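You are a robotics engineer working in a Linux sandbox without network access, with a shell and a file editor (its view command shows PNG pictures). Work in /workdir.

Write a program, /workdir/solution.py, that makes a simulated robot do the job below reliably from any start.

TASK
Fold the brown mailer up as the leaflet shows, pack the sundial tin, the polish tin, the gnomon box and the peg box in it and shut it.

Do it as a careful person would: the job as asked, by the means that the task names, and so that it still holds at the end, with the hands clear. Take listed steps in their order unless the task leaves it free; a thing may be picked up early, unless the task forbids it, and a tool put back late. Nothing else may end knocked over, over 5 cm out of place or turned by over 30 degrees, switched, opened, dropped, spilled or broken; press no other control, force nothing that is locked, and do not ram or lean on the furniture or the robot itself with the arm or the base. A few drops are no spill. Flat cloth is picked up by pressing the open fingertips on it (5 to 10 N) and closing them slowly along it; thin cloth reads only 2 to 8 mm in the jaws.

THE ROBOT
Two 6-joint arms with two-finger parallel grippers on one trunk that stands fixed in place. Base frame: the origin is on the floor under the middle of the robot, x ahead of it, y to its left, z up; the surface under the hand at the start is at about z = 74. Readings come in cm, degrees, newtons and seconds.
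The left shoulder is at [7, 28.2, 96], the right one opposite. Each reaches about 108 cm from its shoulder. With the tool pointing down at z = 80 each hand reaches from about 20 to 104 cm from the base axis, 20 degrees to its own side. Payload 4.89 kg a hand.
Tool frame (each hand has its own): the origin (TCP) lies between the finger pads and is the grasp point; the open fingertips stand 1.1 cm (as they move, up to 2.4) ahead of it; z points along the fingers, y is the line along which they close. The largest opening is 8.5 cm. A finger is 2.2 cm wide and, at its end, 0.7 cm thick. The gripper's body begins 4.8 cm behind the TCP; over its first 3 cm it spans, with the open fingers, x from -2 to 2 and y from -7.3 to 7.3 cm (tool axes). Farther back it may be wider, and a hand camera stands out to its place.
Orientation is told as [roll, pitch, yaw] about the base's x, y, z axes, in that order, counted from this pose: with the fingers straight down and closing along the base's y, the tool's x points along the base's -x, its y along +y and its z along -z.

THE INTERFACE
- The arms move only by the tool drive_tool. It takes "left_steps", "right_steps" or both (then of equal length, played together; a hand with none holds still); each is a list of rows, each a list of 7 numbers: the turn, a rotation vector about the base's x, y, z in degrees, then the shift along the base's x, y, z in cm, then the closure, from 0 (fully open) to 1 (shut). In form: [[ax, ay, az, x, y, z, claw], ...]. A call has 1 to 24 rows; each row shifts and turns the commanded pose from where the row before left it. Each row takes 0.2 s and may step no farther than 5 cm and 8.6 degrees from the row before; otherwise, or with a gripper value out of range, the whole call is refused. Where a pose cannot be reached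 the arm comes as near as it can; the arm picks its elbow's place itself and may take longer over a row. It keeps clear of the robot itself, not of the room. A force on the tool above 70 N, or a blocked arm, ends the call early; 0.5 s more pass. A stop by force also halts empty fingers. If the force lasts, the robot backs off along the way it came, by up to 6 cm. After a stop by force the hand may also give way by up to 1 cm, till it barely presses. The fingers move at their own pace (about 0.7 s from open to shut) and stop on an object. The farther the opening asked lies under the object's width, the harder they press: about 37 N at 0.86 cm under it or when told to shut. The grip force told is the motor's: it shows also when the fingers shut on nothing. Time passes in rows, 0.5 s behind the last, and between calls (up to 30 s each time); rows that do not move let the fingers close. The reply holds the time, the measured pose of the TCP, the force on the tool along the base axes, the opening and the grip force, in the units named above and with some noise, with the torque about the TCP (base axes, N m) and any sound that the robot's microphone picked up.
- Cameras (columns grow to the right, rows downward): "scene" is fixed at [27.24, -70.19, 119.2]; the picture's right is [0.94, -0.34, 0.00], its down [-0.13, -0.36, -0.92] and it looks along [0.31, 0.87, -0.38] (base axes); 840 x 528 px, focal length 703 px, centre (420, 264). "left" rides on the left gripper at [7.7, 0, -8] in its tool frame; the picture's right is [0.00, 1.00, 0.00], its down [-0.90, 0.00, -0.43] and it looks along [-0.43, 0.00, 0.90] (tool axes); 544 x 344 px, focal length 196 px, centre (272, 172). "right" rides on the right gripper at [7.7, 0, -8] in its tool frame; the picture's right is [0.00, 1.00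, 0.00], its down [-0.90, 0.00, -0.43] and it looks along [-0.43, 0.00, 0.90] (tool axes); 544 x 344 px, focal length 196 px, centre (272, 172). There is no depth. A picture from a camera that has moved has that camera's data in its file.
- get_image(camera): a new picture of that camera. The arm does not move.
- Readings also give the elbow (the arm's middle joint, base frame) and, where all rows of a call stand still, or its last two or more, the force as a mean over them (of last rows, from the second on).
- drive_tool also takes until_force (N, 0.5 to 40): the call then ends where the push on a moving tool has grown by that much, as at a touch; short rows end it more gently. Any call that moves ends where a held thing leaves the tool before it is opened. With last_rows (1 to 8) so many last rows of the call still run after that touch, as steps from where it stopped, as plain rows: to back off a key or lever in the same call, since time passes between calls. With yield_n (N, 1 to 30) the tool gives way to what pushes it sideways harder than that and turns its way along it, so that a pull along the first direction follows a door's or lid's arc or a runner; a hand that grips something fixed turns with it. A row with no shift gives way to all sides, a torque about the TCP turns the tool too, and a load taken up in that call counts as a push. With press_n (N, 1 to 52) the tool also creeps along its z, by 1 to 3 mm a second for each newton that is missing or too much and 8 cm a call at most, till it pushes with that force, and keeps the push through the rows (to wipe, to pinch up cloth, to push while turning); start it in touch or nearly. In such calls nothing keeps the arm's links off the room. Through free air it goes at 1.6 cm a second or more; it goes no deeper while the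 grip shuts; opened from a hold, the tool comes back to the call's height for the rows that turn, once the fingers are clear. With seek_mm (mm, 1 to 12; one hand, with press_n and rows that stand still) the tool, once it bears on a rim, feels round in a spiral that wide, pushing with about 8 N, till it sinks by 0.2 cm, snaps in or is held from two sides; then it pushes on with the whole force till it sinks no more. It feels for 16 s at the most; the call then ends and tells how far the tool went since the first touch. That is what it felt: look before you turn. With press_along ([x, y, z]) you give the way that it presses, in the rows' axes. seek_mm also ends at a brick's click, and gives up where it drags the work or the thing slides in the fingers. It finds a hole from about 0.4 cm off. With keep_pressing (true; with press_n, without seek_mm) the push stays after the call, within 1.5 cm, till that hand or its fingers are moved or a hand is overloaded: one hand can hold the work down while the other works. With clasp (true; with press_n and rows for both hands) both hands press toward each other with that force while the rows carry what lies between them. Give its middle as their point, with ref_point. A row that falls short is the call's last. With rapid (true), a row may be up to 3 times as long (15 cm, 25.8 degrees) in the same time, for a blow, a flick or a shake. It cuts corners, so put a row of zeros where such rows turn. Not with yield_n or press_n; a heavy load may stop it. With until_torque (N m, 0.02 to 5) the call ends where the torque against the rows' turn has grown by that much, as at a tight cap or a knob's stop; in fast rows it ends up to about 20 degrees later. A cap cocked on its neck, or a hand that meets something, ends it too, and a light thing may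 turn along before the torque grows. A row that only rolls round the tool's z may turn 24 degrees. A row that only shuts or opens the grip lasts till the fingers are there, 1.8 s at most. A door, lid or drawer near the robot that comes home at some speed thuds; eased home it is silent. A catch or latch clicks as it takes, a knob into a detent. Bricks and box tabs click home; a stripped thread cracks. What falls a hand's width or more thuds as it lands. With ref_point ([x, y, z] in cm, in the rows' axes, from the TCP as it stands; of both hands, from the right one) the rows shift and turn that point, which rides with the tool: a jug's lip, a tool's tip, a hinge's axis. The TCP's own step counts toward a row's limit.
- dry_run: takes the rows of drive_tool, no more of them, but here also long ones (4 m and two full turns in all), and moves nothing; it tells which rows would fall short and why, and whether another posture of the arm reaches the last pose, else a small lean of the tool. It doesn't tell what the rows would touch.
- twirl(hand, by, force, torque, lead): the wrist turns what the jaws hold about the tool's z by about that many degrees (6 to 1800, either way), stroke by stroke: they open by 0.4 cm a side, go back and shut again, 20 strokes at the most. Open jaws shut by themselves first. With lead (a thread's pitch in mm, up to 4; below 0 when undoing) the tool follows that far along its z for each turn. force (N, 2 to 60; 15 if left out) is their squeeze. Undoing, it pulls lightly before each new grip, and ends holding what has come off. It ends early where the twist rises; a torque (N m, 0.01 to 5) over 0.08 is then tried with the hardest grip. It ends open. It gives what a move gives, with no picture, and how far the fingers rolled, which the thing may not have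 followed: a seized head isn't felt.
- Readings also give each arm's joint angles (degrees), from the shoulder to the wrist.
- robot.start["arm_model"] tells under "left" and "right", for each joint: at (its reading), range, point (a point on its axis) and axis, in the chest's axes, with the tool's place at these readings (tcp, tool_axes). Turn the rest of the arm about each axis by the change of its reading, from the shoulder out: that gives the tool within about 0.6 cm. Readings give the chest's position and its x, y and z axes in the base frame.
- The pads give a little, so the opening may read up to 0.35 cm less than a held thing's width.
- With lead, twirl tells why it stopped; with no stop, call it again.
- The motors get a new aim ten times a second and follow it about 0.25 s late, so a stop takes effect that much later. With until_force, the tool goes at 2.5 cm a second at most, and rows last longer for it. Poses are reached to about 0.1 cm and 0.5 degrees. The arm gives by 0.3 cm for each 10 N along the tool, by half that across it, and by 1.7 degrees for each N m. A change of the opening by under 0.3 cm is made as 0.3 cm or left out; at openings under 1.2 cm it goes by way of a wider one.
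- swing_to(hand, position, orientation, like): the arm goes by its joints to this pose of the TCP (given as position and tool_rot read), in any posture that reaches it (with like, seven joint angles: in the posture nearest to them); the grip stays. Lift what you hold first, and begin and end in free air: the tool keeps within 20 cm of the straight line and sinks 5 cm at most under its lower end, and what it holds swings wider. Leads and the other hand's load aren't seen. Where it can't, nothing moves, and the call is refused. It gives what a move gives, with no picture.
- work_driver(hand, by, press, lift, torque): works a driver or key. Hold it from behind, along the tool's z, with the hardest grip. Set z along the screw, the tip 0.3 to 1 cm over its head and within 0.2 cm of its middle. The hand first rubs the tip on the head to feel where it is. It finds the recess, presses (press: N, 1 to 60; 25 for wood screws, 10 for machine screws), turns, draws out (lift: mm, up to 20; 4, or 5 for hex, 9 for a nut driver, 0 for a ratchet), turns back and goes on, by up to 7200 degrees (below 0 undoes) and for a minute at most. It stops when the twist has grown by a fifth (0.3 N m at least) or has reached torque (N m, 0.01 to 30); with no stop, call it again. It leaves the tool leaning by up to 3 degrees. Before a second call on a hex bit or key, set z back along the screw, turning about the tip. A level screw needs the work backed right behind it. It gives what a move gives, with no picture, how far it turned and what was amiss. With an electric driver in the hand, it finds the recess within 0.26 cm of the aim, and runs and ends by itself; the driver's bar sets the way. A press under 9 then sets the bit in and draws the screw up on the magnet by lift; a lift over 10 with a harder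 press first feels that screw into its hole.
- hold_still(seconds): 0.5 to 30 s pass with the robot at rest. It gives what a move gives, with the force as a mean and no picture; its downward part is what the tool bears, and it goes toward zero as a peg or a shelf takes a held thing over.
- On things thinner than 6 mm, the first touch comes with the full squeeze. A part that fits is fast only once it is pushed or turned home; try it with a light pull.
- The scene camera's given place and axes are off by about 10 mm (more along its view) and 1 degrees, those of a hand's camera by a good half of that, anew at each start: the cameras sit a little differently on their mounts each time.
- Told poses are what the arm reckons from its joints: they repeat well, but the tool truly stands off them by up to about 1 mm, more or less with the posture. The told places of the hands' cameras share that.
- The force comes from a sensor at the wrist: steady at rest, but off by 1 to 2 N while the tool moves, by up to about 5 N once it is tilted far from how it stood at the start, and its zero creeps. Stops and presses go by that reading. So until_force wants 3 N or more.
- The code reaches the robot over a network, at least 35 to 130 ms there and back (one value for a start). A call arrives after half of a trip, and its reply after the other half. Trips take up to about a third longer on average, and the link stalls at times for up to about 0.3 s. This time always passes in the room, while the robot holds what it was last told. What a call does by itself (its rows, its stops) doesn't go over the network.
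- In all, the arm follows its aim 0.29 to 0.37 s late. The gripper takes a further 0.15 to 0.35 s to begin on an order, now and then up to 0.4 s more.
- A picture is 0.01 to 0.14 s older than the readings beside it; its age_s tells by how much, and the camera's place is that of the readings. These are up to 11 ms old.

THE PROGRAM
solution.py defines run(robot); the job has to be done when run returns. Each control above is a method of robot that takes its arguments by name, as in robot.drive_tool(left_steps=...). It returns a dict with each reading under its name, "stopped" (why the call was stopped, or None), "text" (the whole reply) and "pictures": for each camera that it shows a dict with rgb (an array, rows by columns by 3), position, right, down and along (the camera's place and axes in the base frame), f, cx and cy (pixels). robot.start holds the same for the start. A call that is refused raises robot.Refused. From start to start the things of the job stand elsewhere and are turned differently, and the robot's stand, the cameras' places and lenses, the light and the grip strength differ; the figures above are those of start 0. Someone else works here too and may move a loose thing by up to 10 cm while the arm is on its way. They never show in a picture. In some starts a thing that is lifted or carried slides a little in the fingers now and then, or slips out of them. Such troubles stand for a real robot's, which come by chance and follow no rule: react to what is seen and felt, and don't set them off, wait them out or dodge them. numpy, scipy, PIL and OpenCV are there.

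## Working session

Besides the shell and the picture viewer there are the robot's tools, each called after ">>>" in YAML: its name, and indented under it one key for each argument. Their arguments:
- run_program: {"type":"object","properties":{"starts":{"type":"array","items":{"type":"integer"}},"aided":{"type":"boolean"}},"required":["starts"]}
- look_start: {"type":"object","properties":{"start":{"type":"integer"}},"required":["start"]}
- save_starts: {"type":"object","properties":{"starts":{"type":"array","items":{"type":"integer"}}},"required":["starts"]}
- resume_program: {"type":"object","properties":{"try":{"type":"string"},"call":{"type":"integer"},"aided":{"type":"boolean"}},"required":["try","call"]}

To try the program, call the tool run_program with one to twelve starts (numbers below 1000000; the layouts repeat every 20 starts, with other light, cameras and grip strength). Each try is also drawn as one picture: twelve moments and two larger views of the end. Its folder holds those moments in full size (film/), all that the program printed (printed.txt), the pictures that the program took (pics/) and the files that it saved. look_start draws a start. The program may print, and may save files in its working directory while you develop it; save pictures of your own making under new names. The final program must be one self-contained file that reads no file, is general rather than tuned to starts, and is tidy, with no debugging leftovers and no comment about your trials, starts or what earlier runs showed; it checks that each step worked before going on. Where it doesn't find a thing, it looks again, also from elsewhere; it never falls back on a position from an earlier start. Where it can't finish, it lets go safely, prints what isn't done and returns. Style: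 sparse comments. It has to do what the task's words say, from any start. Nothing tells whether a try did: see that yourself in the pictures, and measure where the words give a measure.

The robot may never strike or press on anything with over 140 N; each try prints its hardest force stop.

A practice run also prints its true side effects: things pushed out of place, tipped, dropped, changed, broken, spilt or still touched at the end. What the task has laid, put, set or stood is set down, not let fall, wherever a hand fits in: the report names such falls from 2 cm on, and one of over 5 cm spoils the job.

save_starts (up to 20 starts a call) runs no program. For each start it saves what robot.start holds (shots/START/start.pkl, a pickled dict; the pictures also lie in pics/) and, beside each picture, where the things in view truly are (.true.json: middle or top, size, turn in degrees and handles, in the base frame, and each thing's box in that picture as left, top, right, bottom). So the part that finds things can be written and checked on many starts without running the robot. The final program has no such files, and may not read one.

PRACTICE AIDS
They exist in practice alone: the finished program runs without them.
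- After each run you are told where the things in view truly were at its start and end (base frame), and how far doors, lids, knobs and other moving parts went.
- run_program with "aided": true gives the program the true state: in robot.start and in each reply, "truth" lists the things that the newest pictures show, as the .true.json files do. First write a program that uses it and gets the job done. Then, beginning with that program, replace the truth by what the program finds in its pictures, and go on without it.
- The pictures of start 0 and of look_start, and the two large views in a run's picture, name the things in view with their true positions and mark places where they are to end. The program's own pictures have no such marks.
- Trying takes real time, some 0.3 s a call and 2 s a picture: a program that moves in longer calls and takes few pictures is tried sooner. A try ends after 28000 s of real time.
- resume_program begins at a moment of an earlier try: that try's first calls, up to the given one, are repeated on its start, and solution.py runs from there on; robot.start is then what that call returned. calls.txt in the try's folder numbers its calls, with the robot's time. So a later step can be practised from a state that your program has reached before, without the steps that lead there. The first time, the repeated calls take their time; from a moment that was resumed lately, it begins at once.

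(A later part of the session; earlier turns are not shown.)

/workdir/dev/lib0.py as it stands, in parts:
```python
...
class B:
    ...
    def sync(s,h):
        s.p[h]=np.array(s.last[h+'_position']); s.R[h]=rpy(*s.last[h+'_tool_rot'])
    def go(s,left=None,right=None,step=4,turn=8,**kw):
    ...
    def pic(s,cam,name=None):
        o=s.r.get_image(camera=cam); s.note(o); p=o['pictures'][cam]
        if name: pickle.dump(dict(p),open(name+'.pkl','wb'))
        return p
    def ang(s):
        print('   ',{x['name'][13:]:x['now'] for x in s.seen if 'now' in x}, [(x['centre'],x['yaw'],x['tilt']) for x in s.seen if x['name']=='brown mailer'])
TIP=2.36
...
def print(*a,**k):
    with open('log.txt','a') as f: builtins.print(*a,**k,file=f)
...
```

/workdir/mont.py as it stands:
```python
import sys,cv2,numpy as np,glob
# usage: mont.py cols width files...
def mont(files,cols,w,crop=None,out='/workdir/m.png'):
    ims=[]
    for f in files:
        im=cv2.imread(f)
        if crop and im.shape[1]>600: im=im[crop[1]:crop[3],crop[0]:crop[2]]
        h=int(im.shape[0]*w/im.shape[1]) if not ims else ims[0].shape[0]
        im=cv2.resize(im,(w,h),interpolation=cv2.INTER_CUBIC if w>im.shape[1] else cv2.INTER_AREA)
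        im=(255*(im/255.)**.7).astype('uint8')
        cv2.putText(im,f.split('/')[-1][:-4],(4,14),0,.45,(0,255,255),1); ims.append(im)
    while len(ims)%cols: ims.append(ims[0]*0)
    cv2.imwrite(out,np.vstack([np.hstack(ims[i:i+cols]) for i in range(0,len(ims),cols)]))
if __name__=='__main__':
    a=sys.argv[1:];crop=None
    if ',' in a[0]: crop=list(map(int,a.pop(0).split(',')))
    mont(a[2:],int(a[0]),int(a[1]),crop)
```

View /workdir/m.png

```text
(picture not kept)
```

```bash
cd /workdir; cat > dev/tab.py <<'E'
import pickle,json,numpy as np
from scipy.spatial.transform import Rotation as Rot
np.set_printoptions(precision=1,suppress=True,linewidth=200)
for i in range(20):
    d=pickle.load(open(f'shots/{i}/start.pkl','rb')); o=f'{i:2d} '
    for h in('right',):
        R=Rot.from_euler('xyz',d[h+'_tool_rot'],degrees=True).as_matrix()@np.diag([-1,1,-1.]); p=d['pictures'][h]
        a=R.T@p['along']; o+=f"{R.T@(np.array(p['position'])-d[h+'_position'])} {np.degrees(np.arctan2(-a[0],a[2])):.0f} f{p['f']:.0f}/{d['pictures']['left']['f']:.0f} {p['rgb'].shape[:2]} R{np.round(d['right_position'])} L{np.round(d['left_position'])} ch{d['chest position'][2]:.0f}"
    T={}
    for c in('scene','left','right'):
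        for x in json.load(open(f'shots/{i}/pics/000_{c}.true.json'))['things']: T[x['name']]=x
    m=T['brown mailer']
    print(o.replace('. ',' ').replace('.]',']'),m['centre'],m['yaw'],m['size'][:2],*[np.round(T[n]['centre'][:2]).astype(int) for n in('sundial tin','polish tin','gnomon box','peg box')])
E
python dev/tab.py | sed 's/  */ /g'
```

```text
 0 [ 7.7 -0.1 -8 ] 25 f196/196 (344, 544) R[ 54 -15 103] L[ 69 33 107] ch96 [53.1, 0.5, 74.1] -15.0 [18.6, 11.8] [ 53 -18] [ 44 -17] [42 31] [73 25]
 1 [ 7.7 -0 -8 ] 25 f196/196 (344, 544) R[ 52 -22 104] L[60 23 98] ch96 [53.3, -0.7, 74.1] -92.0 [18.6, 11.8] [ 81 -21] [ 70 -25] [61 28] [73 32]
 2 [ 7.7 0 -8 ] 25 f196/196 (344, 544) R[ 63 -39 97] L[ 55 13 107] ch96 [49.6, -10.6, 74.1] 138.0 [18.6, 11.8] [ 47 -38] [ 69 -30] [67 25] [43 19]
 3 [ 7.7 0.1 -8 ] 25 f196/196 (344, 544) R[ 59 -45 102] L[ 63 18 103] ch96 [51.7, -8.8, 74.1] -112.0 [18.6, 11.8] [ 52 -41] [ 62 -37] [47 16] [70 12]
 4 [ 7.7 -0 -8 ] 26 f196/196 (344, 544) R[ 62 -47 100] L[ 66 15 103] ch96 [56.8, -15.2, 74.1] -118.0 [18.6, 11.8] [ 57 -45] [ 75 -44] [69 25] [49 11]
 5 [ 7.6 0.1 -8 ] 26 f196/196 (344, 544) R[ 54 -15 106] L[ 61 35 104] ch96 [55.2, 2.4, 74.1] -80.0 [18.6, 11.8] [ 52 -32] [ 45 -20] [44 29] [66 30]
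 6 [ 7.7 0 -8 ] 26 f196/196 (344, 544) R[ 68 -28 98] L[ 71 28 100] ch96 [49.8, 5.4, 74.1] -175.0 [18.6, 11.8] [ 56 -26] [ 57 -42] [47 25] [57 28]
 7 [ 7.7 -0.1 -8 ] 26 f196/196 (344, 544) R[ 63 -18 100] L[ 50 25 108] ch96 [64.1, 8.7, 74.1] 146.0 [18.6, 11.8] [ 64 -33] [ 61 -24] [55 32] [69 30]
 8 [ 7.8 -0.1 -8 ] 26 f196/196 (344, 544) R[ 62 -24 104] L[ 53 28 102] ch96 [46.4, 2.8, 74.1] -77.0 [18.6, 11.8] [ 38 -20] [ 53 -27] [50 26] [41 31]
 9 [ 7.7 -0 -8 ] 25 f196/196 (344, 544) R[ 71 -37 99] L[ 67 27 107] ch96 [43.9, -4.1, 74.1] -57.0 [18.6, 11.8] [ 55 -26] [ 34 -24] [70 27] [47 29]
10 [ 7.8 -0 -8 ] 26 f196/196 (344, 544) R[ 49 -35 107] L[ 54 15 100] ch96 [57.1, -12.6, 74.1] -22.0 [18.6, 11.8] [ 49 -34] [ 62 -34] [40 13] [63 25]
11 [ 7.7 0 -8 ] 25 f196/196 (344, 544) R[ 53 -18 108] L[ 58 31 104] ch96 [40.9, 3.1, 74.1] -67.0 [18.6, 11.8] [ 46 -27] [ 59 -14] [44 39] [59 27]
12 [ 7.7 -0.1 -8 ] 25 f196/196 (344, 544) R[ 55 -27 105] L[ 53 17 106] ch96 [66.8, -7.7, 74.1] 80.0 [18.6, 11.8] [ 64 -36] [ 80 -32] [53 16] [66 30]
13 [ 7.7 0 -8 ] 26 f196/196 (344, 544) R[ 69 -22 102] L[ 56 23 101] ch96 [59.0, -1.6, 74.1] 44.0 [18.6, 11.8] [ 55 -32] [ 86 -18] [70 26] [50 31]
14 [ 7.7 -0.1 -8 ] 26 f196/196 (344, 544) R[ 52 -31 108] L[ 57 18 101] ch96 [53.9, -9.5, 74.1] -101.0 [18.6, 11.8] [ 62 -39] [ 53 -38] [57 21] [66 29]
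15 [ 7.7 0 -8 ] 25 f196/196 (344, 544) R[ 56 -5 106] L[ 53 44 103] ch96 [56.8, 8.4, 74.1] -64.0 [18.6, 11.8] [ 48 -19] [45 -7] [61 44] [48 40]
16 [ 7.7 -0.1 -8 ] 25 f196/196 (344, 544) R[ 66 -40 105] L[69 27 99] ch96 [56.8, -8.8, 74.1] -70.0 [18.6, 11.8] [ 70 -32] [ 50 -38] [59 31] [68 18]
17 [ 7.7 0.1 -8 ] 26 f196/196 (344, 544) R[ 55 -13 101] L[ 69 39 106] ch96 [53.3, 12.0, 74.1] 178.0 [18.6, 11.8] [ 49 -30] [ 39 -23] [40 32] [49 33]
18 [ 7.7 -0 -8 ] 26 f196/196 (344, 544) R[ 52 -21 102] L[ 65 28 102] ch96 [55.9, -6.7, 74.1] -89.0 [18.6, 11.8] [ 54 -35] [ 67 -26] [55 34] [60 23]
19 [ 7.7 0.1 -8 ] 25 f196/196 (344, 544) R[ 57 -32 98] L[60 18 98] ch96 [47.2, -4.0, 74.1] -100.0 [18.6, 11.8] [ 57 -28] [ 38 -32] [67 38] [71 14]
```

```bash
cd /workdir; python - <<'E'
import cv2,numpy as np,pickle
o=[]
for i in (0,2,6,8,15,18):
    im=pickle.load(open(f'shots/{i}/start.pkl','rb'))['pictures']['right']['rgb'][...,::-1]
    im=(255*(im/255.)**.6).astype('uint8')[190:344,100:444].copy()
    for x in (100,244): cv2.line(im,(x,0),(x,154),(0,255,0),1)
    cv2.line(im,(0,30),(344,30),(0,255,0),1); cv2.putText(im,str(i),(4,14),0,.5,(0,255,255),1)
    o.append(im)
cv2.imwrite('m.png',np.vstack([np.hstack(o[:3]),np.hstack(o[3:])]))
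E
```

```text
(no output)
```

View /workdir/m.png

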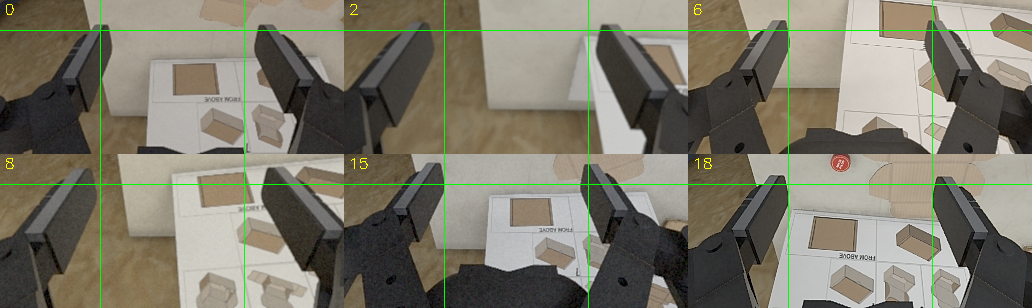

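```bash
cd /workdir; mkdir -p src; cat > src/a_motion.py <<'E'
"""Fold the brown mailer, pack the two tins and the two boxes in it, and shut it.

Lengths are in cm and angles in degrees. The mailer's own frame has its origin on the
table under the middle of its floor, x to its right and y toward its lid.
"""
import re
from collections import namedtuple

import cv2
import numpy as np
from scipy import ndimage
from scipy.spatial.transform import Rotation

HANDS = ("left", "right")
SIDE = {"left": -1, "right": 1}
OTHER = {"left": "right", "right": "left"}
EX, EY, EZ = np.eye(3)
OPEN = 8.5
TABLE_GUESS = 74.0

Pose = namedtuple("Pose", "p R gap")


class Trouble(Exception):
    """A step did not work."""


class Blocked(Trouble):
    """A move was stopped by force or fell short."""


def vec(*v):
    return np.array(v, float)


def unit(v):
    return np.asarray(v, float) / np.linalg.norm(v)


def cs(angle):
    return np.cos(np.radians(angle)), np.sin(np.radians(angle))


def wrap(angle, period=360):
    return (angle + period / 2) % period - period / 2


def turn(rotvec):
    return cv2.Rodrigues(np.radians(np.asarray(rotvec, float)))[0]


def turn_between(a, b):
    return Rotation.from_matrix(b @ a.T).as_rotvec(degrees=True)


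def frame(z, x):
    """Axes with the given z, and with x as near as can be to the given one."""
    z = unit(z)
    y = unit(np.cross(z, x))
    return np.c_[np.cross(y, z), y, z]


def tip_length(gap):
    """How far the fingertips stand ahead of the TCP; they swing on 5.7 cm links."""
    return np.sqrt(5.715 ** 2 - (gap / 2 - 0.6) ** 2) - 3.35


def tip_pose(point, R, gap, dx=0.0, dy=0.0):
    """The pose that puts the place (dx, dy) of the fingertips' plane at a point."""
    return Pose(point - R @ vec(dx, dy, tip_length(gap)), R, gap)


def shifted(pose, by):
    return pose._replace(p=pose.p + by)


class Arms:
    """Drives both hands through absolute poses."""

    def __init__(self, robot):
        self.robot = robot
        self.reply = robot.start
        self.aim = {h: self.measured(h) for h in HANDS}
        self.goal = dict(self.aim)

    def measured(self, hand):
        rpy = Rotation.from_euler("xyz", self.reply[hand + "_tool_rot"], degrees=True)
        return Pose(vec(*self.reply[hand + "_position"]), rpy.as_matrix() * [-1, 1, -1],
                    min(self.reply[hand + "_finger_gap"], OPEN))

    def force(self, hand):
        return vec(*self.reply[hand + "_force"])

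    def lag(self, hand):
        """How far the hand is held back from where it was sent."""
        return self.measured(hand).p - self.aim[hand].p

    def wait(self, seconds):
        self.reply = self.robot.hold_still(seconds=seconds)

    def settle(self, hand):
        """In free air, take up any drift between the sent and the measured pose."""
        aim, now, lag = self.aim[hand], self.measured(hand), self.lag(hand)
        turned = np.linalg.norm(turn_between(aim.R, now.R)) > 1
        if turned or abs(lag).max() > 0.13:
            self.aim[hand] = Pose(aim.p + lag * (abs(lag) > 0.13), now.R if turned else aim.R, aim.gap)

    def rows_through(self, ways, step, swing):
        rows, here = [], dict(self.goal)
        for i in range(max(map(len, ways.values()))):
            there = {**here, **{h: way[min(i, len(way) - 1)] for h, way in ways.items()}}
            turns = {h: turn_between(here[h].R, there[h].R) for h in HANDS}
            shifts = {h: there[h].p - here[h].p for h in HANDS}
            count = max(max(np.linalg.norm(turns[h]) / swing, np.linalg.norm(shifts[h]) / step) for h in HANDS)
            count = max(1, int(np.ceil(count)))
            for part in np.arange(1, count + 1) / count:
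                rows.append({h: Pose(here[h].p + part * shifts[h], turn(part * turns[h]) @ here[h].R,
                                     there[h].gap) for h in HANDS})
            here = there
        return rows

    def send(self, rows, hands, options):
        steps = {h + "_steps": [] for h in hands}
        for row in rows:
            for h in hands:
                closure = np.clip(1 - row[h].gap / OPEN, 0, 1)
                numbers = np.r_[turn_between(self.aim[h].R, row[h].R), row[h].p - self.aim[h].p, closure]
                steps[h + "_steps"].append(numbers.tolist())
                self.aim[h] = self.goal[h] = row[h]
        self.reply = self.robot.drive_tool(**steps, **options)

    def move(self, ways, step=3.5, swing=7.5, **options):
        """Move hands together through poses; tells whether until_force ended it early."""
        ways = {h: [way] if isinstance(way, Pose) else way for h, way in ways.items()}
        rows = self.rows_through(ways, step, swing)
        for _ in range(len(rows) + 8):
            if not rows:
                return False
            # A stop slackens both hands, so one that was pressing is sent to its goal again.
            hands = [h for h in HANDS if h in ways or self.aim[h] is not self.goal[h]]
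            chunk = rows[:24]
            self.send(chunk, hands, options)
            why = self.reply["stopped"]
            if not why and "short by" not in self.reply["text"]:
                rows = rows[24:]
                continue
            for h in HANDS:
                self.aim[h] = self.measured(h)._replace(gap=self.aim[h].gap)
            if why and "left the tool" in why:
                row = re.search(r"row (\d+)", why)
                rest = rows[min(int(row[1]) if row else 24, len(chunk)) - 1:]
                self.goal = dict(self.aim)
                ways = {h: [rest[0][h]] for h in HANDS}
                rows = self.rows_through(ways, max(step, 1.5), swing) + rest[1:]
                continue
            self.goal.update({h: self.aim[h] for h in ways})
            if why and "until_force" in options and "limit" not in why:
                return True
            raise Blocked(why or "a pose was out of reach")
        raise Blocked("the move kept stopping")

    def go(self, hand, way, step=3.5, **options):
        return self.move({hand: way}, step, **options)

    def rise(self, hand, by):
        self.go(hand, shifted(self.goal[hand], by * EZ), 1.5)
        self.settle(hand)


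E
cat > dev/survey.py <<'E'
import pickle
def run(robot):
    a=Arms(robot); out=[]
    p=robot.start['pictures']['right']; m=a.measured('right')
    mp=m.R.T@(vec(*p['position'])-m.p); mR=m.R.T@np.c_[p['right'],p['down'],p['along']]
    def view(eye,target,back):
        F=frame(target-eye,back); R=np.c_[F[:,1],-F[:,0],F[:,2]]@mR.T
        R=Rotation.from_matrix(R).as_matrix()
        return Pose(eye-R@mp,R,OPEN)
    T={}
    def note(o):
        t=o['truth']; t=t['things'] if isinstance(t,dict) else t
        for x in t: T[x['name']]=x
    note(robot.start)
    def shot(f):
        a.move({h:[f(-SIDE[h])]*3 for h in HANDS})
        for h in HANDS:
            o=robot.get_image(camera=h); note(o)
            out.append((h,dict(o['pictures'][h]),{k:v for k,v in a.reply.items() if k!='truth'}))
    shot(lambda k: view(vec(58,k*17,120),vec(60,k*15,74),-EX))
    m=T['brown mailer']; c=vec(*m['centre'][:2],74)+turn(EZ*m['yaw'])@vec(0,5,0)
    shot(lambda k: view(c+vec(-2,k*26,30),c+vec(-2,k*6,0),k*EY))
    shot(lambda k: view(c+vec(-12,k*15,24),c+vec(2,k*8,0),-EX))
    shot(lambda k: view(c+vec(0,k*17,20),c+vec(0,k*14,0),k*EY-.3*EX))
    pickle.dump((out,T),open('survey.pkl','wb'))
E
cat src/a_motion.py dev/survey.py > solution.py
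```

```text
(no output)
```

>>> run_program:
  starts: [2,8,11,12,15,17]
  aided: true

```text
start 2: the program ran to its end; ended at 14 s after 12 calls; force stops 0; side effects: none; picture: runs/038_start2/film.png
truly, at the start (base frame, cm): brown mailer middle [49.6, -10.6, 74.1], turned 138.0 degrees; sundial tin middle [47.3, -37.7, 74.9], turned -23.0 degrees; brown mailer inside top [49.4, -10.9, 74.3], turned 138.0 degrees; polish tin middle [68.7, -30.2, 74.9], turned 42.0 degrees; gnomon box middle [67.2, 25.1, 74.8], turned 120.0 degrees; peg box middle [43.2, 19.0, 74.8], turned 115.0 degrees; brown mailer left inner wall middle [63.6, -23.0, 74.1], turned to 0.0 degrees (shut 90.0, open 0.0); brown mailer left back ear middle [52.5, -24.8, 74.1], turned to 0.0 degrees (shut 90.0, open 0.0); brown mailer left wall top middle [61.2, -20.9, 74.1], turned to 0.0 degrees (shut 90.0, open 0.0); brown mailer left lid wing middle [45.7, -30.6, 74.1], turned to 0.0 degrees (shut 90.0, open 0.0); brown mailer left outer wall middle [58.8, -18.8, 74.1], turned to -0.0 degrees (shut 90.0, open 0.0); brown mailer right front ear middle [46.7, 3.6, 74.1], turned to -0.0 degrees (shut 90.0, open 0.0); brown mailer left front ear middle [64.1, -11.8, 74.1], turned to -0.0 degrees (shut 90.0, open 0.0); brown mailer front wall middle [55.5, -4.1, 74.1], turned to 0.0 degrees (shut 90.0, open 0.0); brown mailer back wall middle [43.8, -17.2, 74.1], turned to -0.0 degrees (shut 90.0, open 0.0); brown mailer lid middle [38.0, -23.6, 74.1], turned to -0.0 degrees (shut 90.0, open 0.0)
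truly, at the end (base frame, cm): brown mailer middle [49.6, -10.6, 74.1], turned 138.0 degrees; sundial tin middle [47.3, -37.7, 74.9], turned -23.0 degrees; brown mailer inside top [49.4, -10.9, 74.3], turned 138.0 degrees; polish tin middle [68.7, -30.2, 74.9], turned 42.0 degrees; gnomon box middle [67.2, 25.1, 74.8], turned 120.0 degrees; peg box middle [43.2, 19.0, 74.8], turned 115.0 degrees; brown mailer left lid wing middle [45.7, -30.6, 74.1], turned to 0.0 degrees (shut 90.0, open 0.0); brown mailer left back ear middle [52.5, -24.8, 74.1], turned to 0.0 degrees (shut 90.0, open 0.0); brown mailer right front ear middle [46.7, 3.6, 74.1], turned to -0.0 degrees (shut 90.0, open 0.0); brown mailer right outer wall middle [40.5, -2.5, 74.1], turned to -0.0 degrees (shut 90.0, open 0.0); brown mailer front wall middle [55.5, -4.1, 74.1], turned to 0.0 degrees (shut 90.0, open 0.0); brown mailer right wall top middle [38.1, -0.3, 74.1], turned to 0.0 degrees (shut 90.0, open 0.0); brown mailer lid middle [38.0, -23.6, 74.1], turned to -0.0 degrees (shut 90.0, open 0.0); brown mailer back wall middle [43.8, -17.2, 74.1], turned to -0.0 degrees (shut 90.0, open 0.0); brown mailer right inner wall middle [35.7, 1.8, 74.1], turned to 0.0 degrees (shut 90.0, open 0.0); brown mailer left outer wall middle [58.8, -18.8, 74.1], turned to -0.0 degrees (shut 90.0, open 0.0)
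truly, parts that move: brown mailer left inner wall turns from 90 (shut) to 0 (open) degrees: 0 at the start, 0 to 0 on the way, 0 at the end; brown mailer left back ear turns from 90 (shut) to 0 (open) degrees: 0 at the start, 0 to 0 on the way, 0 at the end; brown mailer left wall top turns from 90 (shut) to 0 (open) degrees: 0 at the start, 0 to 0 on the way, 0 at the end; brown mailer left lid wing turns from 90 (shut) to 0 (open) degrees: 0 at the start, 0 to 0 on the way, 0 at the end; brown mailer left outer wall turns from 90 (shut) to 0 (open) degrees: -0 at the start, -0 to -0 on the way, -0 at the end; brown mailer right front ear turns from 90 (shut) to 0 (open) degrees: -0 at the start, -0 to -0 on the way, -0 at the end; brown mailer left front ear turns from 90 (shut) to 0 (open) degrees: -0 at the start, -0 to -0 on the way, -0 at the end; brown mailer front wall turns from 90 (shut) to 0 (open) degrees: 0 at the start, 0 to 0 on the way, 0 at the end

start 8: the program ran to its end; ended at 13 s after 12 calls; force stops 0; side effects: none; picture: runs/038_start8/film.png
truly, at the start (base frame, cm): brown mailer middle [46.4, 2.8, 74.1], turned -77.0 degrees; sundial tin middle [37.6, -20.5, 74.9], turned -37.0 degrees; brown mailer inside top [46.8, 2.9, 74.3], turned -77.0 degrees; polish tin middle [53.1, -27.4, 74.9], turned -44.0 degrees; gnomon box middle [49.5, 26.4, 74.8], turned -35.0 degrees; peg box middle [41.4, 31.2, 74.8], turned -85.0 degrees; brown mailer left back ear middle [52.1, 16.1, 74.1], turned to 0.0 degrees (shut 90.0, open 0.0); brown mailer left inner wall middle [42.1, 21.0, 74.1], turned to 0.0 degrees (shut 90.0, open 0.0); brown mailer left lid wing middle [61.1, 17.0, 74.1], turned to 0.0 degrees (shut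 90.0, open 0.0); brown mailer left wall top middle [42.8, 17.9, 74.1], turned to 0.0 degrees (shut 90.0, open 0.0); brown mailer left outer wall middle [43.5, 14.8, 74.1], turned to -0.0 degrees (shut 90.0, open 0.0); brown mailer right inner wall middle [50.7, -15.3, 74.1], turned to 0.0 degrees (shut 90.0, open 0.0); brown mailer right wall top middle [50.0, -12.2, 74.1], turned to 0.0 degrees (shut 90.0, open 0.0); brown mailer right back ear middle [57.5, -6.4, 74.1], turned to 0.0 degrees (shut 90.0, open 0.0); brown mailer right outer wall middle [49.2, -9.1, 74.1], turned to -0.0 degrees (shut 90.0, open 0.0); brown mailer back wall middle [55.0, 4.9, 74.1], turned to -0.0 degrees (shut 90.0, open 0.0)
truly, at the end (base frame, cm): brown mailer middle [46.4, 2.8, 74.1], turned -77.0 degrees; sundial tin middle [37.6, -20.5, 74.9], turned -37.0 degrees; brown mailer inside top [46.8, 2.9, 74.3], turned -77.0 degrees; polish tin middle [53.1, -27.4, 74.9], turned -44.0 degrees; gnomon box middle [49.5, 26.4, 74.8], turned -35.0 degrees; peg box middle [41.4, 31.2, 74.8], turned -85.0 degrees; brown mailer left back ear middle [52.1, 16.1, 74.1], turned to 0.0 degrees (shut 90.0, open 0.0); brown mailer right outer wall middle [49.2, -9.1, 74.1], turned to -0.0 degrees (shut 90.0, open 0.0); brown mailer right wall top middle [50.0, -12.2, 74.1], turned to 0.0 degrees (shut 90.0, open 0.0); brown mailer right back ear middle [57.5, -6.4, 74.1], turned to 0.0 degrees (shut 90.0, open 0.0); brown mailer right inner wall middle [50.7, -15.3, 74.1], turned to 0.0 degrees (shut 90.0, open 0.0); brown mailer left outer wall middle [43.5, 14.8, 74.1], turned to -0.0 degrees (shut 90.0, open 0.0); brown mailer left lid wing middle [61.1, 17.0, 74.1], turned to 0.0 degrees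 (shut 90.0, open 0.0); brown mailer left wall top middle [42.8, 17.9, 74.1], turned to 0.0 degrees (shut 90.0, open 0.0); brown mailer left inner wall middle [42.1, 21.0, 74.1], turned to 0.0 degrees (shut 90.0, open 0.0); brown mailer back wall middle [55.0, 4.9, 74.1], turned to -0.0 degrees (shut 90.0, open 0.0)
truly, parts that move: brown mailer left back ear turns from 90 (shut) to 0 (open) degrees: 0 at the start, 0 to 0 on the way, 0 at the end; brown mailer left inner wall turns from 90 (shut) to 0 (open) degrees: 0 at the start, 0 to 0 on the way, 0 at the end; brown mailer left lid wing turns from 90 (shut) to 0 (open) degrees: 0 at the start, 0 to 0 on the way, 0 at the end; brown mailer left wall top turns from 90 (shut) to 0 (open) degrees: 0 at the start, 0 to 0 on the way, 0 at the end; brown mailer left outer wall turns from 90 (shut) to 0 (open) degrees: -0 at the start, -0 to -0 on the way, -0 at the end; brown mailer right inner wall turns from 90 (shut) to 0 (open) degrees: 0 at the start, 0 to 0 on the way, 0 at the end; brown mailer right wall top turns from 90 (shut) to 0 (open) degrees: 0 at the start, 0 to 0 on the way, 0 at the end; brown mailer right back ear turns from 90 (shut) to 0 (open) degrees: 0 at the start, 0 to 0 on the way, 0 at the end

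start 11: the program ran to its end; ended at 13 s after 12 calls; force stops 0; side effects: none; picture: runs/038_start11/film.png
truly, at the start (base frame, cm): brown mailer middle [40.9, 3.1, 74.1], turned -67.0 degrees; sundial tin middle [46.3, -26.8, 74.9], turned 107.0 degrees; brown mailer inside top [41.2, 3.3, 74.3], turned -67.0 degrees; polish tin middle [58.9, -13.8, 74.9], turned 177.0 degrees; gnomon box middle [43.5, 38.9, 74.8], turned -4.0 degrees; peg box middle [58.9, 27.2, 74.8], turned 16.0 degrees; brown mailer left lid wing middle [53.1, 19.4, 74.1], turned to 0.0 degrees (shut 90.0, open 0.0); brown mailer right inner wall middle [48.1, -14.1, 74.1], turned to 0.0 degrees (shut 90.0, open 0.0); brown mailer right wall top middle [46.9, -11.2, 74.1], turned to 0.0 degrees (shut 90.0, open 0.0); brown mailer right outer wall middle [45.6, -8.2, 74.1], turned to -0.0 degrees (shut 90.0, open 0.0); brown mailer left back ear middle [44.4, 17.2, 74.1], turned to 0.0 degrees (shut 90.0, open 0.0); brown mailer tuck flap middle [64.6, 13.1, 74.1], turned to -0.0 degrees (shut 90.0, open 0.0); brown mailer right back ear middle [53.3, -4.2, 74.1], turned to 0.0 degrees (shut 90.0, open 0.0); brown mailer lid middle [56.9, 9.9, 74.1], turned to -0.0 degrees (shut 90.0, open 0.0); brown mailer right front ear middle [37.4, -10.9, 74.1], turned to -0.0 degrees (shut 90.0, open 0.0); brown mailer right lid wing middle [61.1, 0.4, 74.1], turned to 0.0 degrees (shut 90.0, open 0.0)
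truly, at the end (base frame, cm): brown mailer middle [40.9, 3.1, 74.1], turned -67.0 degrees; sundial tin middle [46.3, -26.8, 74.9], turned 107.0 degrees; brown mailer inside top [41.2, 3.3, 74.3], turned -67.0 degrees; polish tin middle [58.9, -13.8, 74.9], turned 177.0 degrees; gnomon box middle [43.5, 38.9, 74.8], turned -4.0 degrees; peg box middle [58.9, 27.2, 74.8], turned 16.0 degrees; brown mailer left back ear middle [44.4, 17.2, 74.1], turned to 0.0 degrees (shut 90.0, open 0.0); brown mailer right outer wall middle [45.6, -8.2, 74.1], turned to -0.0 degrees (shut 90.0, open 0.0); brown mailer right wall top middle [46.9, -11.2, 74.1], turned to 0.0 degrees (shut 90.0, open 0.0); brown mailer left lid wing middle [53.1, 19.4, 74.1], turned to 0.0 degrees (shut 90.0, open 0.0); brown mailer right back ear middle [53.3, -4.2, 74.1], turned to 0.0 degrees (shut 90.0, open 0.0); brown mailer right inner wall middle [48.1, -14.1, 74.1], turned to 0.0 degrees (shut 90.0, open 0.0); brown mailer right front ear middle [37.4, -10.9, 74.1], turned to -0.0 degrees (shut 90.0, open 0.0); brown mailer left outer wall middle [36.1, 14.4, 74.1], turned to -0.0 degrees (shut 90.0, open 0.0); brown mailer back wall middle [49.0, 6.5, 74.1], turned to -0.0 degrees (shut 90.0, open 0.0); brown mailer left wall top middle [34.9, 17.4, 74.1], turned to 0.0 degrees (shut 90.0, open 0.0)
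truly, parts that move: brown mailer left lid wing turns from 90 (shut) to 0 (open) degrees: 0 at the start, 0 to 0 on the way, 0 at the end; brown mailer right inner wall turns from 90 (shut) to 0 (open) degrees: 0 at the start, 0 to 0 on the way, 0 at the end; brown mailer right wall top turns from 90 (shut) to 0 (open) degrees: 0 at the start, 0 to 0 on the way, 0 at the end; brown mailer right outer wall turns from 90 (shut) to 0 (open) degrees: -0 at the start, -0 to -0 on the way, -0 at the end; brown mailer left back ear turns from 90 (shut) to 0 (open) degrees: 0 at the start, 0 to 0 on the way, 0 at the end; brown mailer tuck flap turns from 90 (shut) to 0 (open) degrees: -0 at the start, -0 to -0 on the way, -0 at the end; brown mailer right back ear turns from 90 (shut) to 0 (open) degrees: 0 at the start, 0 to 0 on the way, 0 at the end; brown mailer lid turns from 90 (shut) to 0 (open) degrees: -0 at the start, -0 to -0 on the way, -0 at the end

start 12: the program ran to its end; ended at 14 s after 12 calls; force stops 0; side effects: none; picture: runs/038_start12/film.png
truly, at the start (base frame, cm): brown mailer middle [66.8, -7.7, 74.1], turned 80.0 degrees; sundial tin middle [63.9, -36.5, 74.9], turned -78.0 degrees; brown mailer inside top [66.4, -7.6, 74.3], turned 80.0 degrees; polish tin middle [79.8, -31.7, 74.9], turned 149.0 degrees; gnomon box middle [53.3, 16.5, 74.8], turned 95.0 degrees; peg box middle [65.8, 30.3, 74.8], turned 179.0 degrees; brown mailer left inner wall middle [63.5, -26.0, 74.1], turned to 0.0 degrees (shut 90.0, open 0.0); brown mailer left back ear middle [56.2, -17.6, 74.1], turned to 0.0 degrees (shut 90.0, open 0.0); brown mailer left wall top middle [64.1, -22.9, 74.1], turned to 0.0 degrees (shut 90.0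, open 0.0); brown mailer left outer wall middle [64.7, -19.7, 74.1], turned to -0.0 degrees (shut 90.0, open 0.0); brown mailer left lid wing middle [47.7, -14.7, 74.1], turned to 0.0 degrees (shut 90.0, open 0.0); brown mailer right lid wing middle [51.3, 5.6, 74.1], turned to 0.0 degrees (shut 90.0, open 0.0); brown mailer right back ear middle [60.3, 5.3, 74.1], turned to 0.0 degrees (shut 90.0, open 0.0); brown mailer left front ear middle [73.3, -20.6, 74.1], turned to -0.0 degrees (shut 90.0, open 0.0); brown mailer right inner wall middle [70.1, 10.7, 74.1], turned to 0.0 degrees (shut 90.0, open 0.0); brown mailer right wall top middle [69.5, 7.6, 74.1], turned to 0.0 degrees (shut 90.0, open 0.0)
truly, at the end (base frame, cm): brown mailer middle [66.8, -7.7, 74.1], turned 80.0 degrees; sundial tin middle [63.9, -36.5, 74.9], turned -78.0 degrees; brown mailer inside top [66.4, -7.6, 74.3], turned 80.0 degrees; polish tin middle [79.8, -31.7, 74.9], turned 149.0 degrees; gnomon box middle [53.3, 16.5, 74.8], turned 95.0 degrees; peg box middle [65.8, 30.3, 74.8], turned 179.0 degrees; brown mailer left outer wall middle [64.7, -19.7, 74.1], turned to -0.0 degrees (shut 90.0, open 0.0); brown mailer right back ear middle [60.3, 5.3, 74.1], turned to 0.0 degrees (shut 90.0, open 0.0); brown mailer left wall top middle [64.1, -22.9, 74.1], turned to 0.0 degrees (shut 90.0, open 0.0); brown mailer right outer wall middle [69.0, 4.4, 74.1], turned to -0.0 degrees (shut 90.0, open 0.0); brown mailer left back ear middle [56.2, -17.6, 74.1], turned to 0.0 degrees (shut 90.0, open 0.0); brown mailer left inner wall middle [63.5, -26.0, 74.1], turned to 0.0 degrees (shut 90.0, open 0.0); brown mailer right wall top middle [69.5, 7.6, 74.1], turned to 0.0 degrees (shut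 90.0, open 0.0); brown mailer right inner wall middle [70.1, 10.7, 74.1], turned to 0.0 degrees (shut 90.0, open 0.0); brown mailer left front ear middle [73.3, -20.6, 74.1], turned to -0.0 degrees (shut 90.0, open 0.0); brown mailer right lid wing middle [51.3, 5.6, 74.1], turned to 0.0 degrees (shut 90.0, open 0.0)
truly, parts that move: brown mailer left inner wall turns from 90 (shut) to 0 (open) degrees: 0 at the start, 0 to 0 on the way, 0 at the end; brown mailer left back ear turns from 90 (shut) to 0 (open) degrees: 0 at the start, 0 to 0 on the way, 0 at the end; brown mailer left wall top turns from 90 (shut) to 0 (open) degrees: 0 at the start, 0 to 0 on the way, 0 at the end; brown mailer left outer wall turns from 90 (shut) to 0 (open) degrees: -0 at the start, -0 to -0 on the way, -0 at the end; brown mailer left lid wing turns from 90 (shut) to 0 (open) degrees: 0 at the start, 0 to 0 on the way, 0 at the end; brown mailer right lid wing turns from 90 (shut) to 0 (open) degrees: 0 at the start, 0 to 0 on the way, 0 at the end; brown mailer right back ear turns from 90 (shut) to 0 (open) degrees: 0 at the start, 0 to 0 on the way, 0 at the end; brown mailer left front ear turns from 90 (shut) to 0 (open) degrees: -0 at the start, -0 to -0 on the way, -0 at the end

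start 15: the program ran to its end; ended at 14 s after 12 calls; force stops 0; side effects: none; picture: runs/038_start15/film.png
truly, at the start (base frame, cm): brown mailer middle [56.8, 8.4, 74.1], turned -64.0 degrees; sundial tin middle [48.4, -19.1, 74.9], turned -97.0 degrees; brown mailer inside top [57.1, 8.6, 74.3], turned -64.0 degrees; polish tin middle [45.1, -7.4, 74.9], turned 54.0 degrees; gnomon box middle [61.0, 44.5, 74.8], turned 93.0 degrees; peg box middle [47.5, 39.7, 74.8], turned 27.0 degrees; brown mailer right front ear middle [54.2, -5.9, 74.1], turned to -0.0 degrees (shut 90.0, open 0.0); brown mailer right outer wall middle [62.2, -2.6, 74.1], turned to -0.0 degrees (shut 90.0, open 0.0); brown mailer right wall top middle [63.7, -5.5, 74.1], turned to 0.0 degrees (shut 90.0, open 0.0); brown mailer right inner wall middle [65.1, -8.3, 74.1], turned to 0.0 degrees (shut 90.0, open 0.0); brown mailer front wall middle [48.9, 4.5, 74.1], turned to 0.0 degrees (shut 90.0, open 0.0); brown mailer left inner wall middle [48.5, 25.1, 74.1], turned to 0.0 degrees (shut 90.0, open 0.0); brown mailer right back ear middle [69.7, 1.9, 74.1], turned to 0.0 degrees (shut 90.0, open 0.0); brown mailer left wall top middle [49.9, 22.3, 74.1], turned to 0.0 degrees (shut 90.0, open 0.0); brown mailer left back ear middle [59.4, 22.6, 74.1], turned to 0.0 degrees (shut 90.0, open 0.0); brown mailer left lid wing middle [67.9, 25.5, 74.1], turned to 0.0 degrees (shut 90.0, open 0.0)
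truly, at the end (base frame, cm): brown mailer middle [56.8, 8.4, 74.1], turned -64.0 degrees; sundial tin middle [48.4, -19.1, 74.9], turned -97.0 degrees; brown mailer inside top [57.1, 8.6, 74.3], turned -64.0 degrees; polish tin middle [45.1, -7.4, 74.9], turned 54.0 degrees; gnomon box middle [61.0, 44.5, 74.8], turned 93.0 degrees; peg box middle [47.5, 39.7, 74.8], turned 27.0 degrees; brown mailer right outer wall middle [62.2, -2.6, 74.1], turned to -0.0 degrees (shut 90.0, open 0.0); brown mailer left back ear middle [59.4, 22.6, 74.1], turned to 0.0 degrees (shut 90.0, open 0.0); brown mailer right wall top middle [63.7, -5.5, 74.1], turned to 0.0 degrees (shut 90.0, open 0.0); brown mailer left lid wing middle [67.9, 25.5, 74.1], turned to 0.0 degrees (shut 90.0, open 0.0); brown mailer right inner wall middle [65.1, -8.3, 74.1], turned to 0.0 degrees (shut 90.0, open 0.0); brown mailer right back ear middle [69.7, 1.9, 74.1], turned to 0.0 degrees (shut 90.0, open 0.0); brown mailer right front ear middle [54.2, -5.9, 74.1], turned to -0.0 degrees (shut 90.0, open 0.0); brown mailer back wall middle [64.7, 12.3, 74.1], turned to -0.0 degrees (shut 90.0, open 0.0); brown mailer left outer wall middle [51.3, 19.4, 74.1], turned to -0.0 degrees (shut 90.0, open 0.0); brown mailer lid middle [72.4, 16.1, 74.1], turned to -0.0 degrees (shut 90.0, open 0.0)
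truly, parts that move: brown mailer right front ear turns from 90 (shut) to 0 (open) degrees: -0 at the start, -0 to -0 on the way, -0 at the end; brown mailer right outer wall turns from 90 (shut) to 0 (open) degrees: -0 at the start, -0 to -0 on the way, -0 at the end; brown mailer right wall top turns from 90 (shut) to 0 (open) degrees: 0 at the start, 0 to 0 on the way, 0 at the end; brown mailer right inner wall turns from 90 (shut) to 0 (open) degrees: 0 at the start, 0 to 0 on the way, 0 at the end; brown mailer front wall turns from 90 (shut) to 0 (open) degrees: 0 at the start, 0 to 0 on the way, 0 at the end; brown mailer left inner wall turns from 90 (shut) to 0 (open) degrees: 0 at the start, 0 to 0 on the way, 0 at the end; brown mailer right back ear turns from 90 (shut) to 0 (open) degrees: 0 at the start, 0 to 0 on the way, 0 at the end; brown mailer left wall top turns from 90 (shut) to 0 (open) degrees: 0 at the start, 0 to 0 on the way, 0 at the end

start 17: the program ran to its end; ended at 15 s after 12 calls; force stops 0; side effects: none; picture: runs/038_start17/film.png
truly, at the start (base frame, cm): brown mailer middle [53.3, 12.0, 74.1], turned 178.0 degrees; sundial tin middle [49.2, -30.3, 74.9], turned -132.0 degrees; brown mailer inside top [53.3, 11.6, 74.3], turned 178.0 degrees; polish tin middle [39.3, -23.3, 74.9], turned 60.0 degrees; gnomon box middle [40.3, 31.9, 74.8], turned 59.0 degrees; peg box middle [48.8, 32.6, 74.8], turned 106.0 degrees; brown mailer tuck flap middle [52.5, -13.7, 74.1], turned to -0.0 degrees (shut 90.0, open 0.0); brown mailer lid middle [52.8, -5.5, 74.1], turned to -0.0 degrees (shut 90.0, open 0.0); brown mailer left lid wing middle [63.1, -5.9, 74.1], turned to 0.0 degrees (shut 90.0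, open 0.0); brown mailer right lid wing middle [42.4, -5.3, 74.1], turned to 0.0 degrees (shut 90.0, open 0.0); brown mailer back wall middle [53.0, 3.2, 74.1], turned to -0.0 degrees (shut 90.0, open 0.0); brown mailer left back ear middle [64.6, 3.0, 74.1], turned to 0.0 degrees (shut 90.0, open 0.0); brown mailer right back ear middle [41.4, 3.7, 74.1], turned to 0.0 degrees (shut 90.0, open 0.0); brown mailer left front ear middle [65.2, 20.3, 74.1], turned to -0.0 degrees (shut 90.0, open 0.0); brown mailer left outer wall middle [65.5, 11.6, 74.1], turned to -0.0 degrees (shut 90.0, open 0.0); brown mailer left wall top middle [68.8, 11.5, 74.1], turned to 0.0 degrees (shut 90.0, open 0.0)
truly, at the end (base frame, cm): brown mailer middle [53.3, 12.0, 74.1], turned 178.0 degrees; sundial tin middle [49.2, -30.3, 74.9], turned -132.0 degrees; brown mailer inside top [53.3, 11.6, 74.3], turned 178.0 degrees; polish tin middle [39.3, -23.3, 74.9], turned 60.0 degrees; gnomon box middle [40.3, 31.9, 74.8], turned 59.0 degrees; peg box middle [48.8, 32.6, 74.8], turned 106.0 degrees; brown mailer lid middle [52.8, -5.5, 74.1], turned to -0.0 degrees (shut 90.0, open 0.0); brown mailer front wall middle [53.6, 20.7, 74.1], turned to 0.0 degrees (shut 90.0, open 0.0); brown mailer back wall middle [53.0, 3.2, 74.1], turned to -0.0 degrees (shut 90.0, open 0.0); brown mailer tuck flap middle [52.5, -13.7, 74.1], turned to -0.0 degrees (shut 90.0, open 0.0); brown mailer left lid wing middle [63.1, -5.9, 74.1], turned to 0.0 degrees (shut 90.0, open 0.0); brown mailer left front ear middle [65.2, 20.3, 74.1], turned to -0.0 degrees (shut 90.0, open 0.0); brown mailer right lid wing middle [42.4, -5.3, 74.1], turned to 0.0 degrees (shut 90.0, open 0.0); brown mailer right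 front ear middle [42.0, 21.0, 74.1], turned to -0.0 degrees (shut 90.0, open 0.0); brown mailer left back ear middle [64.6, 3.0, 74.1], turned to 0.0 degrees (shut 90.0, open 0.0); brown mailer left outer wall middle [65.5, 11.6, 74.1], turned to -0.0 degrees (shut 90.0, open 0.0)
truly, parts that move: brown mailer tuck flap turns from 90 (shut) to 0 (open) degrees: -0 at the start, -0 to -0 on the way, -0 at the end; brown mailer lid turns from 90 (shut) to 0 (open) degrees: -0 at the start, -0 to -0 on the way, -0 at the end; brown mailer left lid wing turns from 90 (shut) to 0 (open) degrees: 0 at the start, 0 to 0 on the way, 0 at the end; brown mailer right lid wing turns from 90 (shut) to 0 (open) degrees: 0 at the start, 0 to 0 on the way, 0 at the end; brown mailer back wall turns from 90 (shut) to 0 (open) degrees: -0 at the start, -0 to -0 on the way, -0 at the end; brown mailer left back ear turns from 90 (shut) to 0 (open) degrees: 0 at the start, 0 to 0 on the way, 0 at the end; brown mailer right back ear turns from 90 (shut) to 0 (open) degrees: 0 at the start, 0 to 0 on the way, 0 at the end; brown mailer left front ear turns from 90 (shut) to 0 (open) degrees: -0 at the start, -0 to -0 on the way, -0 at the end
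```

```bash
cd /workdir; ls -d runs/04* runs/038* runs/039*; python mont.py 4 430 runs/*_start11/pics/*.png runs/*_start17/pics/*.png
```

```text
runs/038_start11
runs/038_start12
runs/038_start15
runs/038_start17
runs/038_start2
runs/038_start8ls: cannot access 'runs/04*': No such file or directory
ls: cannot access 'runs/039*': No such file or directory
```

View /workdir/m.png

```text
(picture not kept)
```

```bash
cd /workdir
cat > dev/col.py <<'E'
import pickle,glob,numpy as np,cv2
from scipy.spatial.transform import Rotation as Rot
np.set_printoptions(precision=2,suppress=True,linewidth=200)
ims=[]
for f in sorted(glob.glob('runs/038*/survey.pkl')):
    out,T=pickle.load(open(f,'rb')); m=T['brown mailer']; M=Rot.from_euler('z',m['yaw'],degrees=True).as_matrix()
    for i in (0,1,4,7):
        h,p,r=out[i]
        im=cv2.GaussianBlur(p['rgb'].astype('f'),(0,0),1.)+4; L=np.log(im)
        F=np.dstack([L[...,0]-L[...,1],L[...,1]-L[...,2],im.mean(2)])
        def at(pts):
            P=np.array(pts)@M.T+m['centre']-p['position']; d=P@p['along']
            u=(p['cx']+p['f']*(P@p['right'])/d).astype(int).clip(0,543); v=(p['cy']+p['f']*(P@p['down'])/d).astype(int).clip(0,343)
            return np.median(F[v,u],0)
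        c=at([(x,y,0) for x in range(-7,8,2) for y in range(-4,15,2)]); t=at([(x*k,y,0) for k in(-1,1) for x in (17,19,21) for y in (-9,9,12,15)])
        if i<2: print(f[9:16],i,'card',c,'table',t,'d',c[:2]-t[:2])
        if i==1 or i==4:
            a=F[...,0]-t[0]; ims.append(np.clip(60+a*700,0,255).astype('uint8'))
cv2.imwrite('m.png',cv2.resize(np.vstack([np.hstack(ims[i:i+4]) for i in (0,4,8)]),None,fx=.75,fy=.75,interpolation=cv2.INTER_AREA))
E
python dev/col.py
```

```text
start11 0 card [  0.19   0.27 100.91] table [  0.07   0.13 116.48] d [0.12 0.13]
start11 1 card [  0.23   0.3  127.65] table [  0.11   0.16 143.68] d [0.12 0.13]
start12 0 card [  0.18   0.27 110.25] table [  0.06   0.14 130.05] d [0.12 0.13]
start12 1 card [ 0.19  0.26 97.38] table [  0.06   0.13 110.16] d [0.13 0.13]
start15 0 card [ 0.16  0.26 92.75] table [  0.04   0.12 111.91] d [0.12 0.14]
start15 1 card [  0.15   0.2  102.45] table [  0.03   0.08 129.16] d [0.12 0.12]
start17 0 card [  0.14   0.23 100.89] table [ 0.02  0.11 93.71] d [0.12 0.12]
start17 1 card [  0.18   0.25 107.53] table [  0.06   0.12 112.03] d [0.12 0.13]
start2/ 0 card [  0.18   0.27 120.78] table [  0.06   0.13 137.54] d [0.12 0.14]
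start2/ 1 card [  0.16   0.23 141.33] table [  0.04   0.1  160.08] d [0.12 0.13]
start8/ 0 card [  0.19   0.27 120.1 ] table [  0.06   0.14 138.86] d [0.12 0.13]
start8/ 1 card [  0.19   0.3  120.21] table [  0.06   0.17 138.14] d [0.12 0.13]
```

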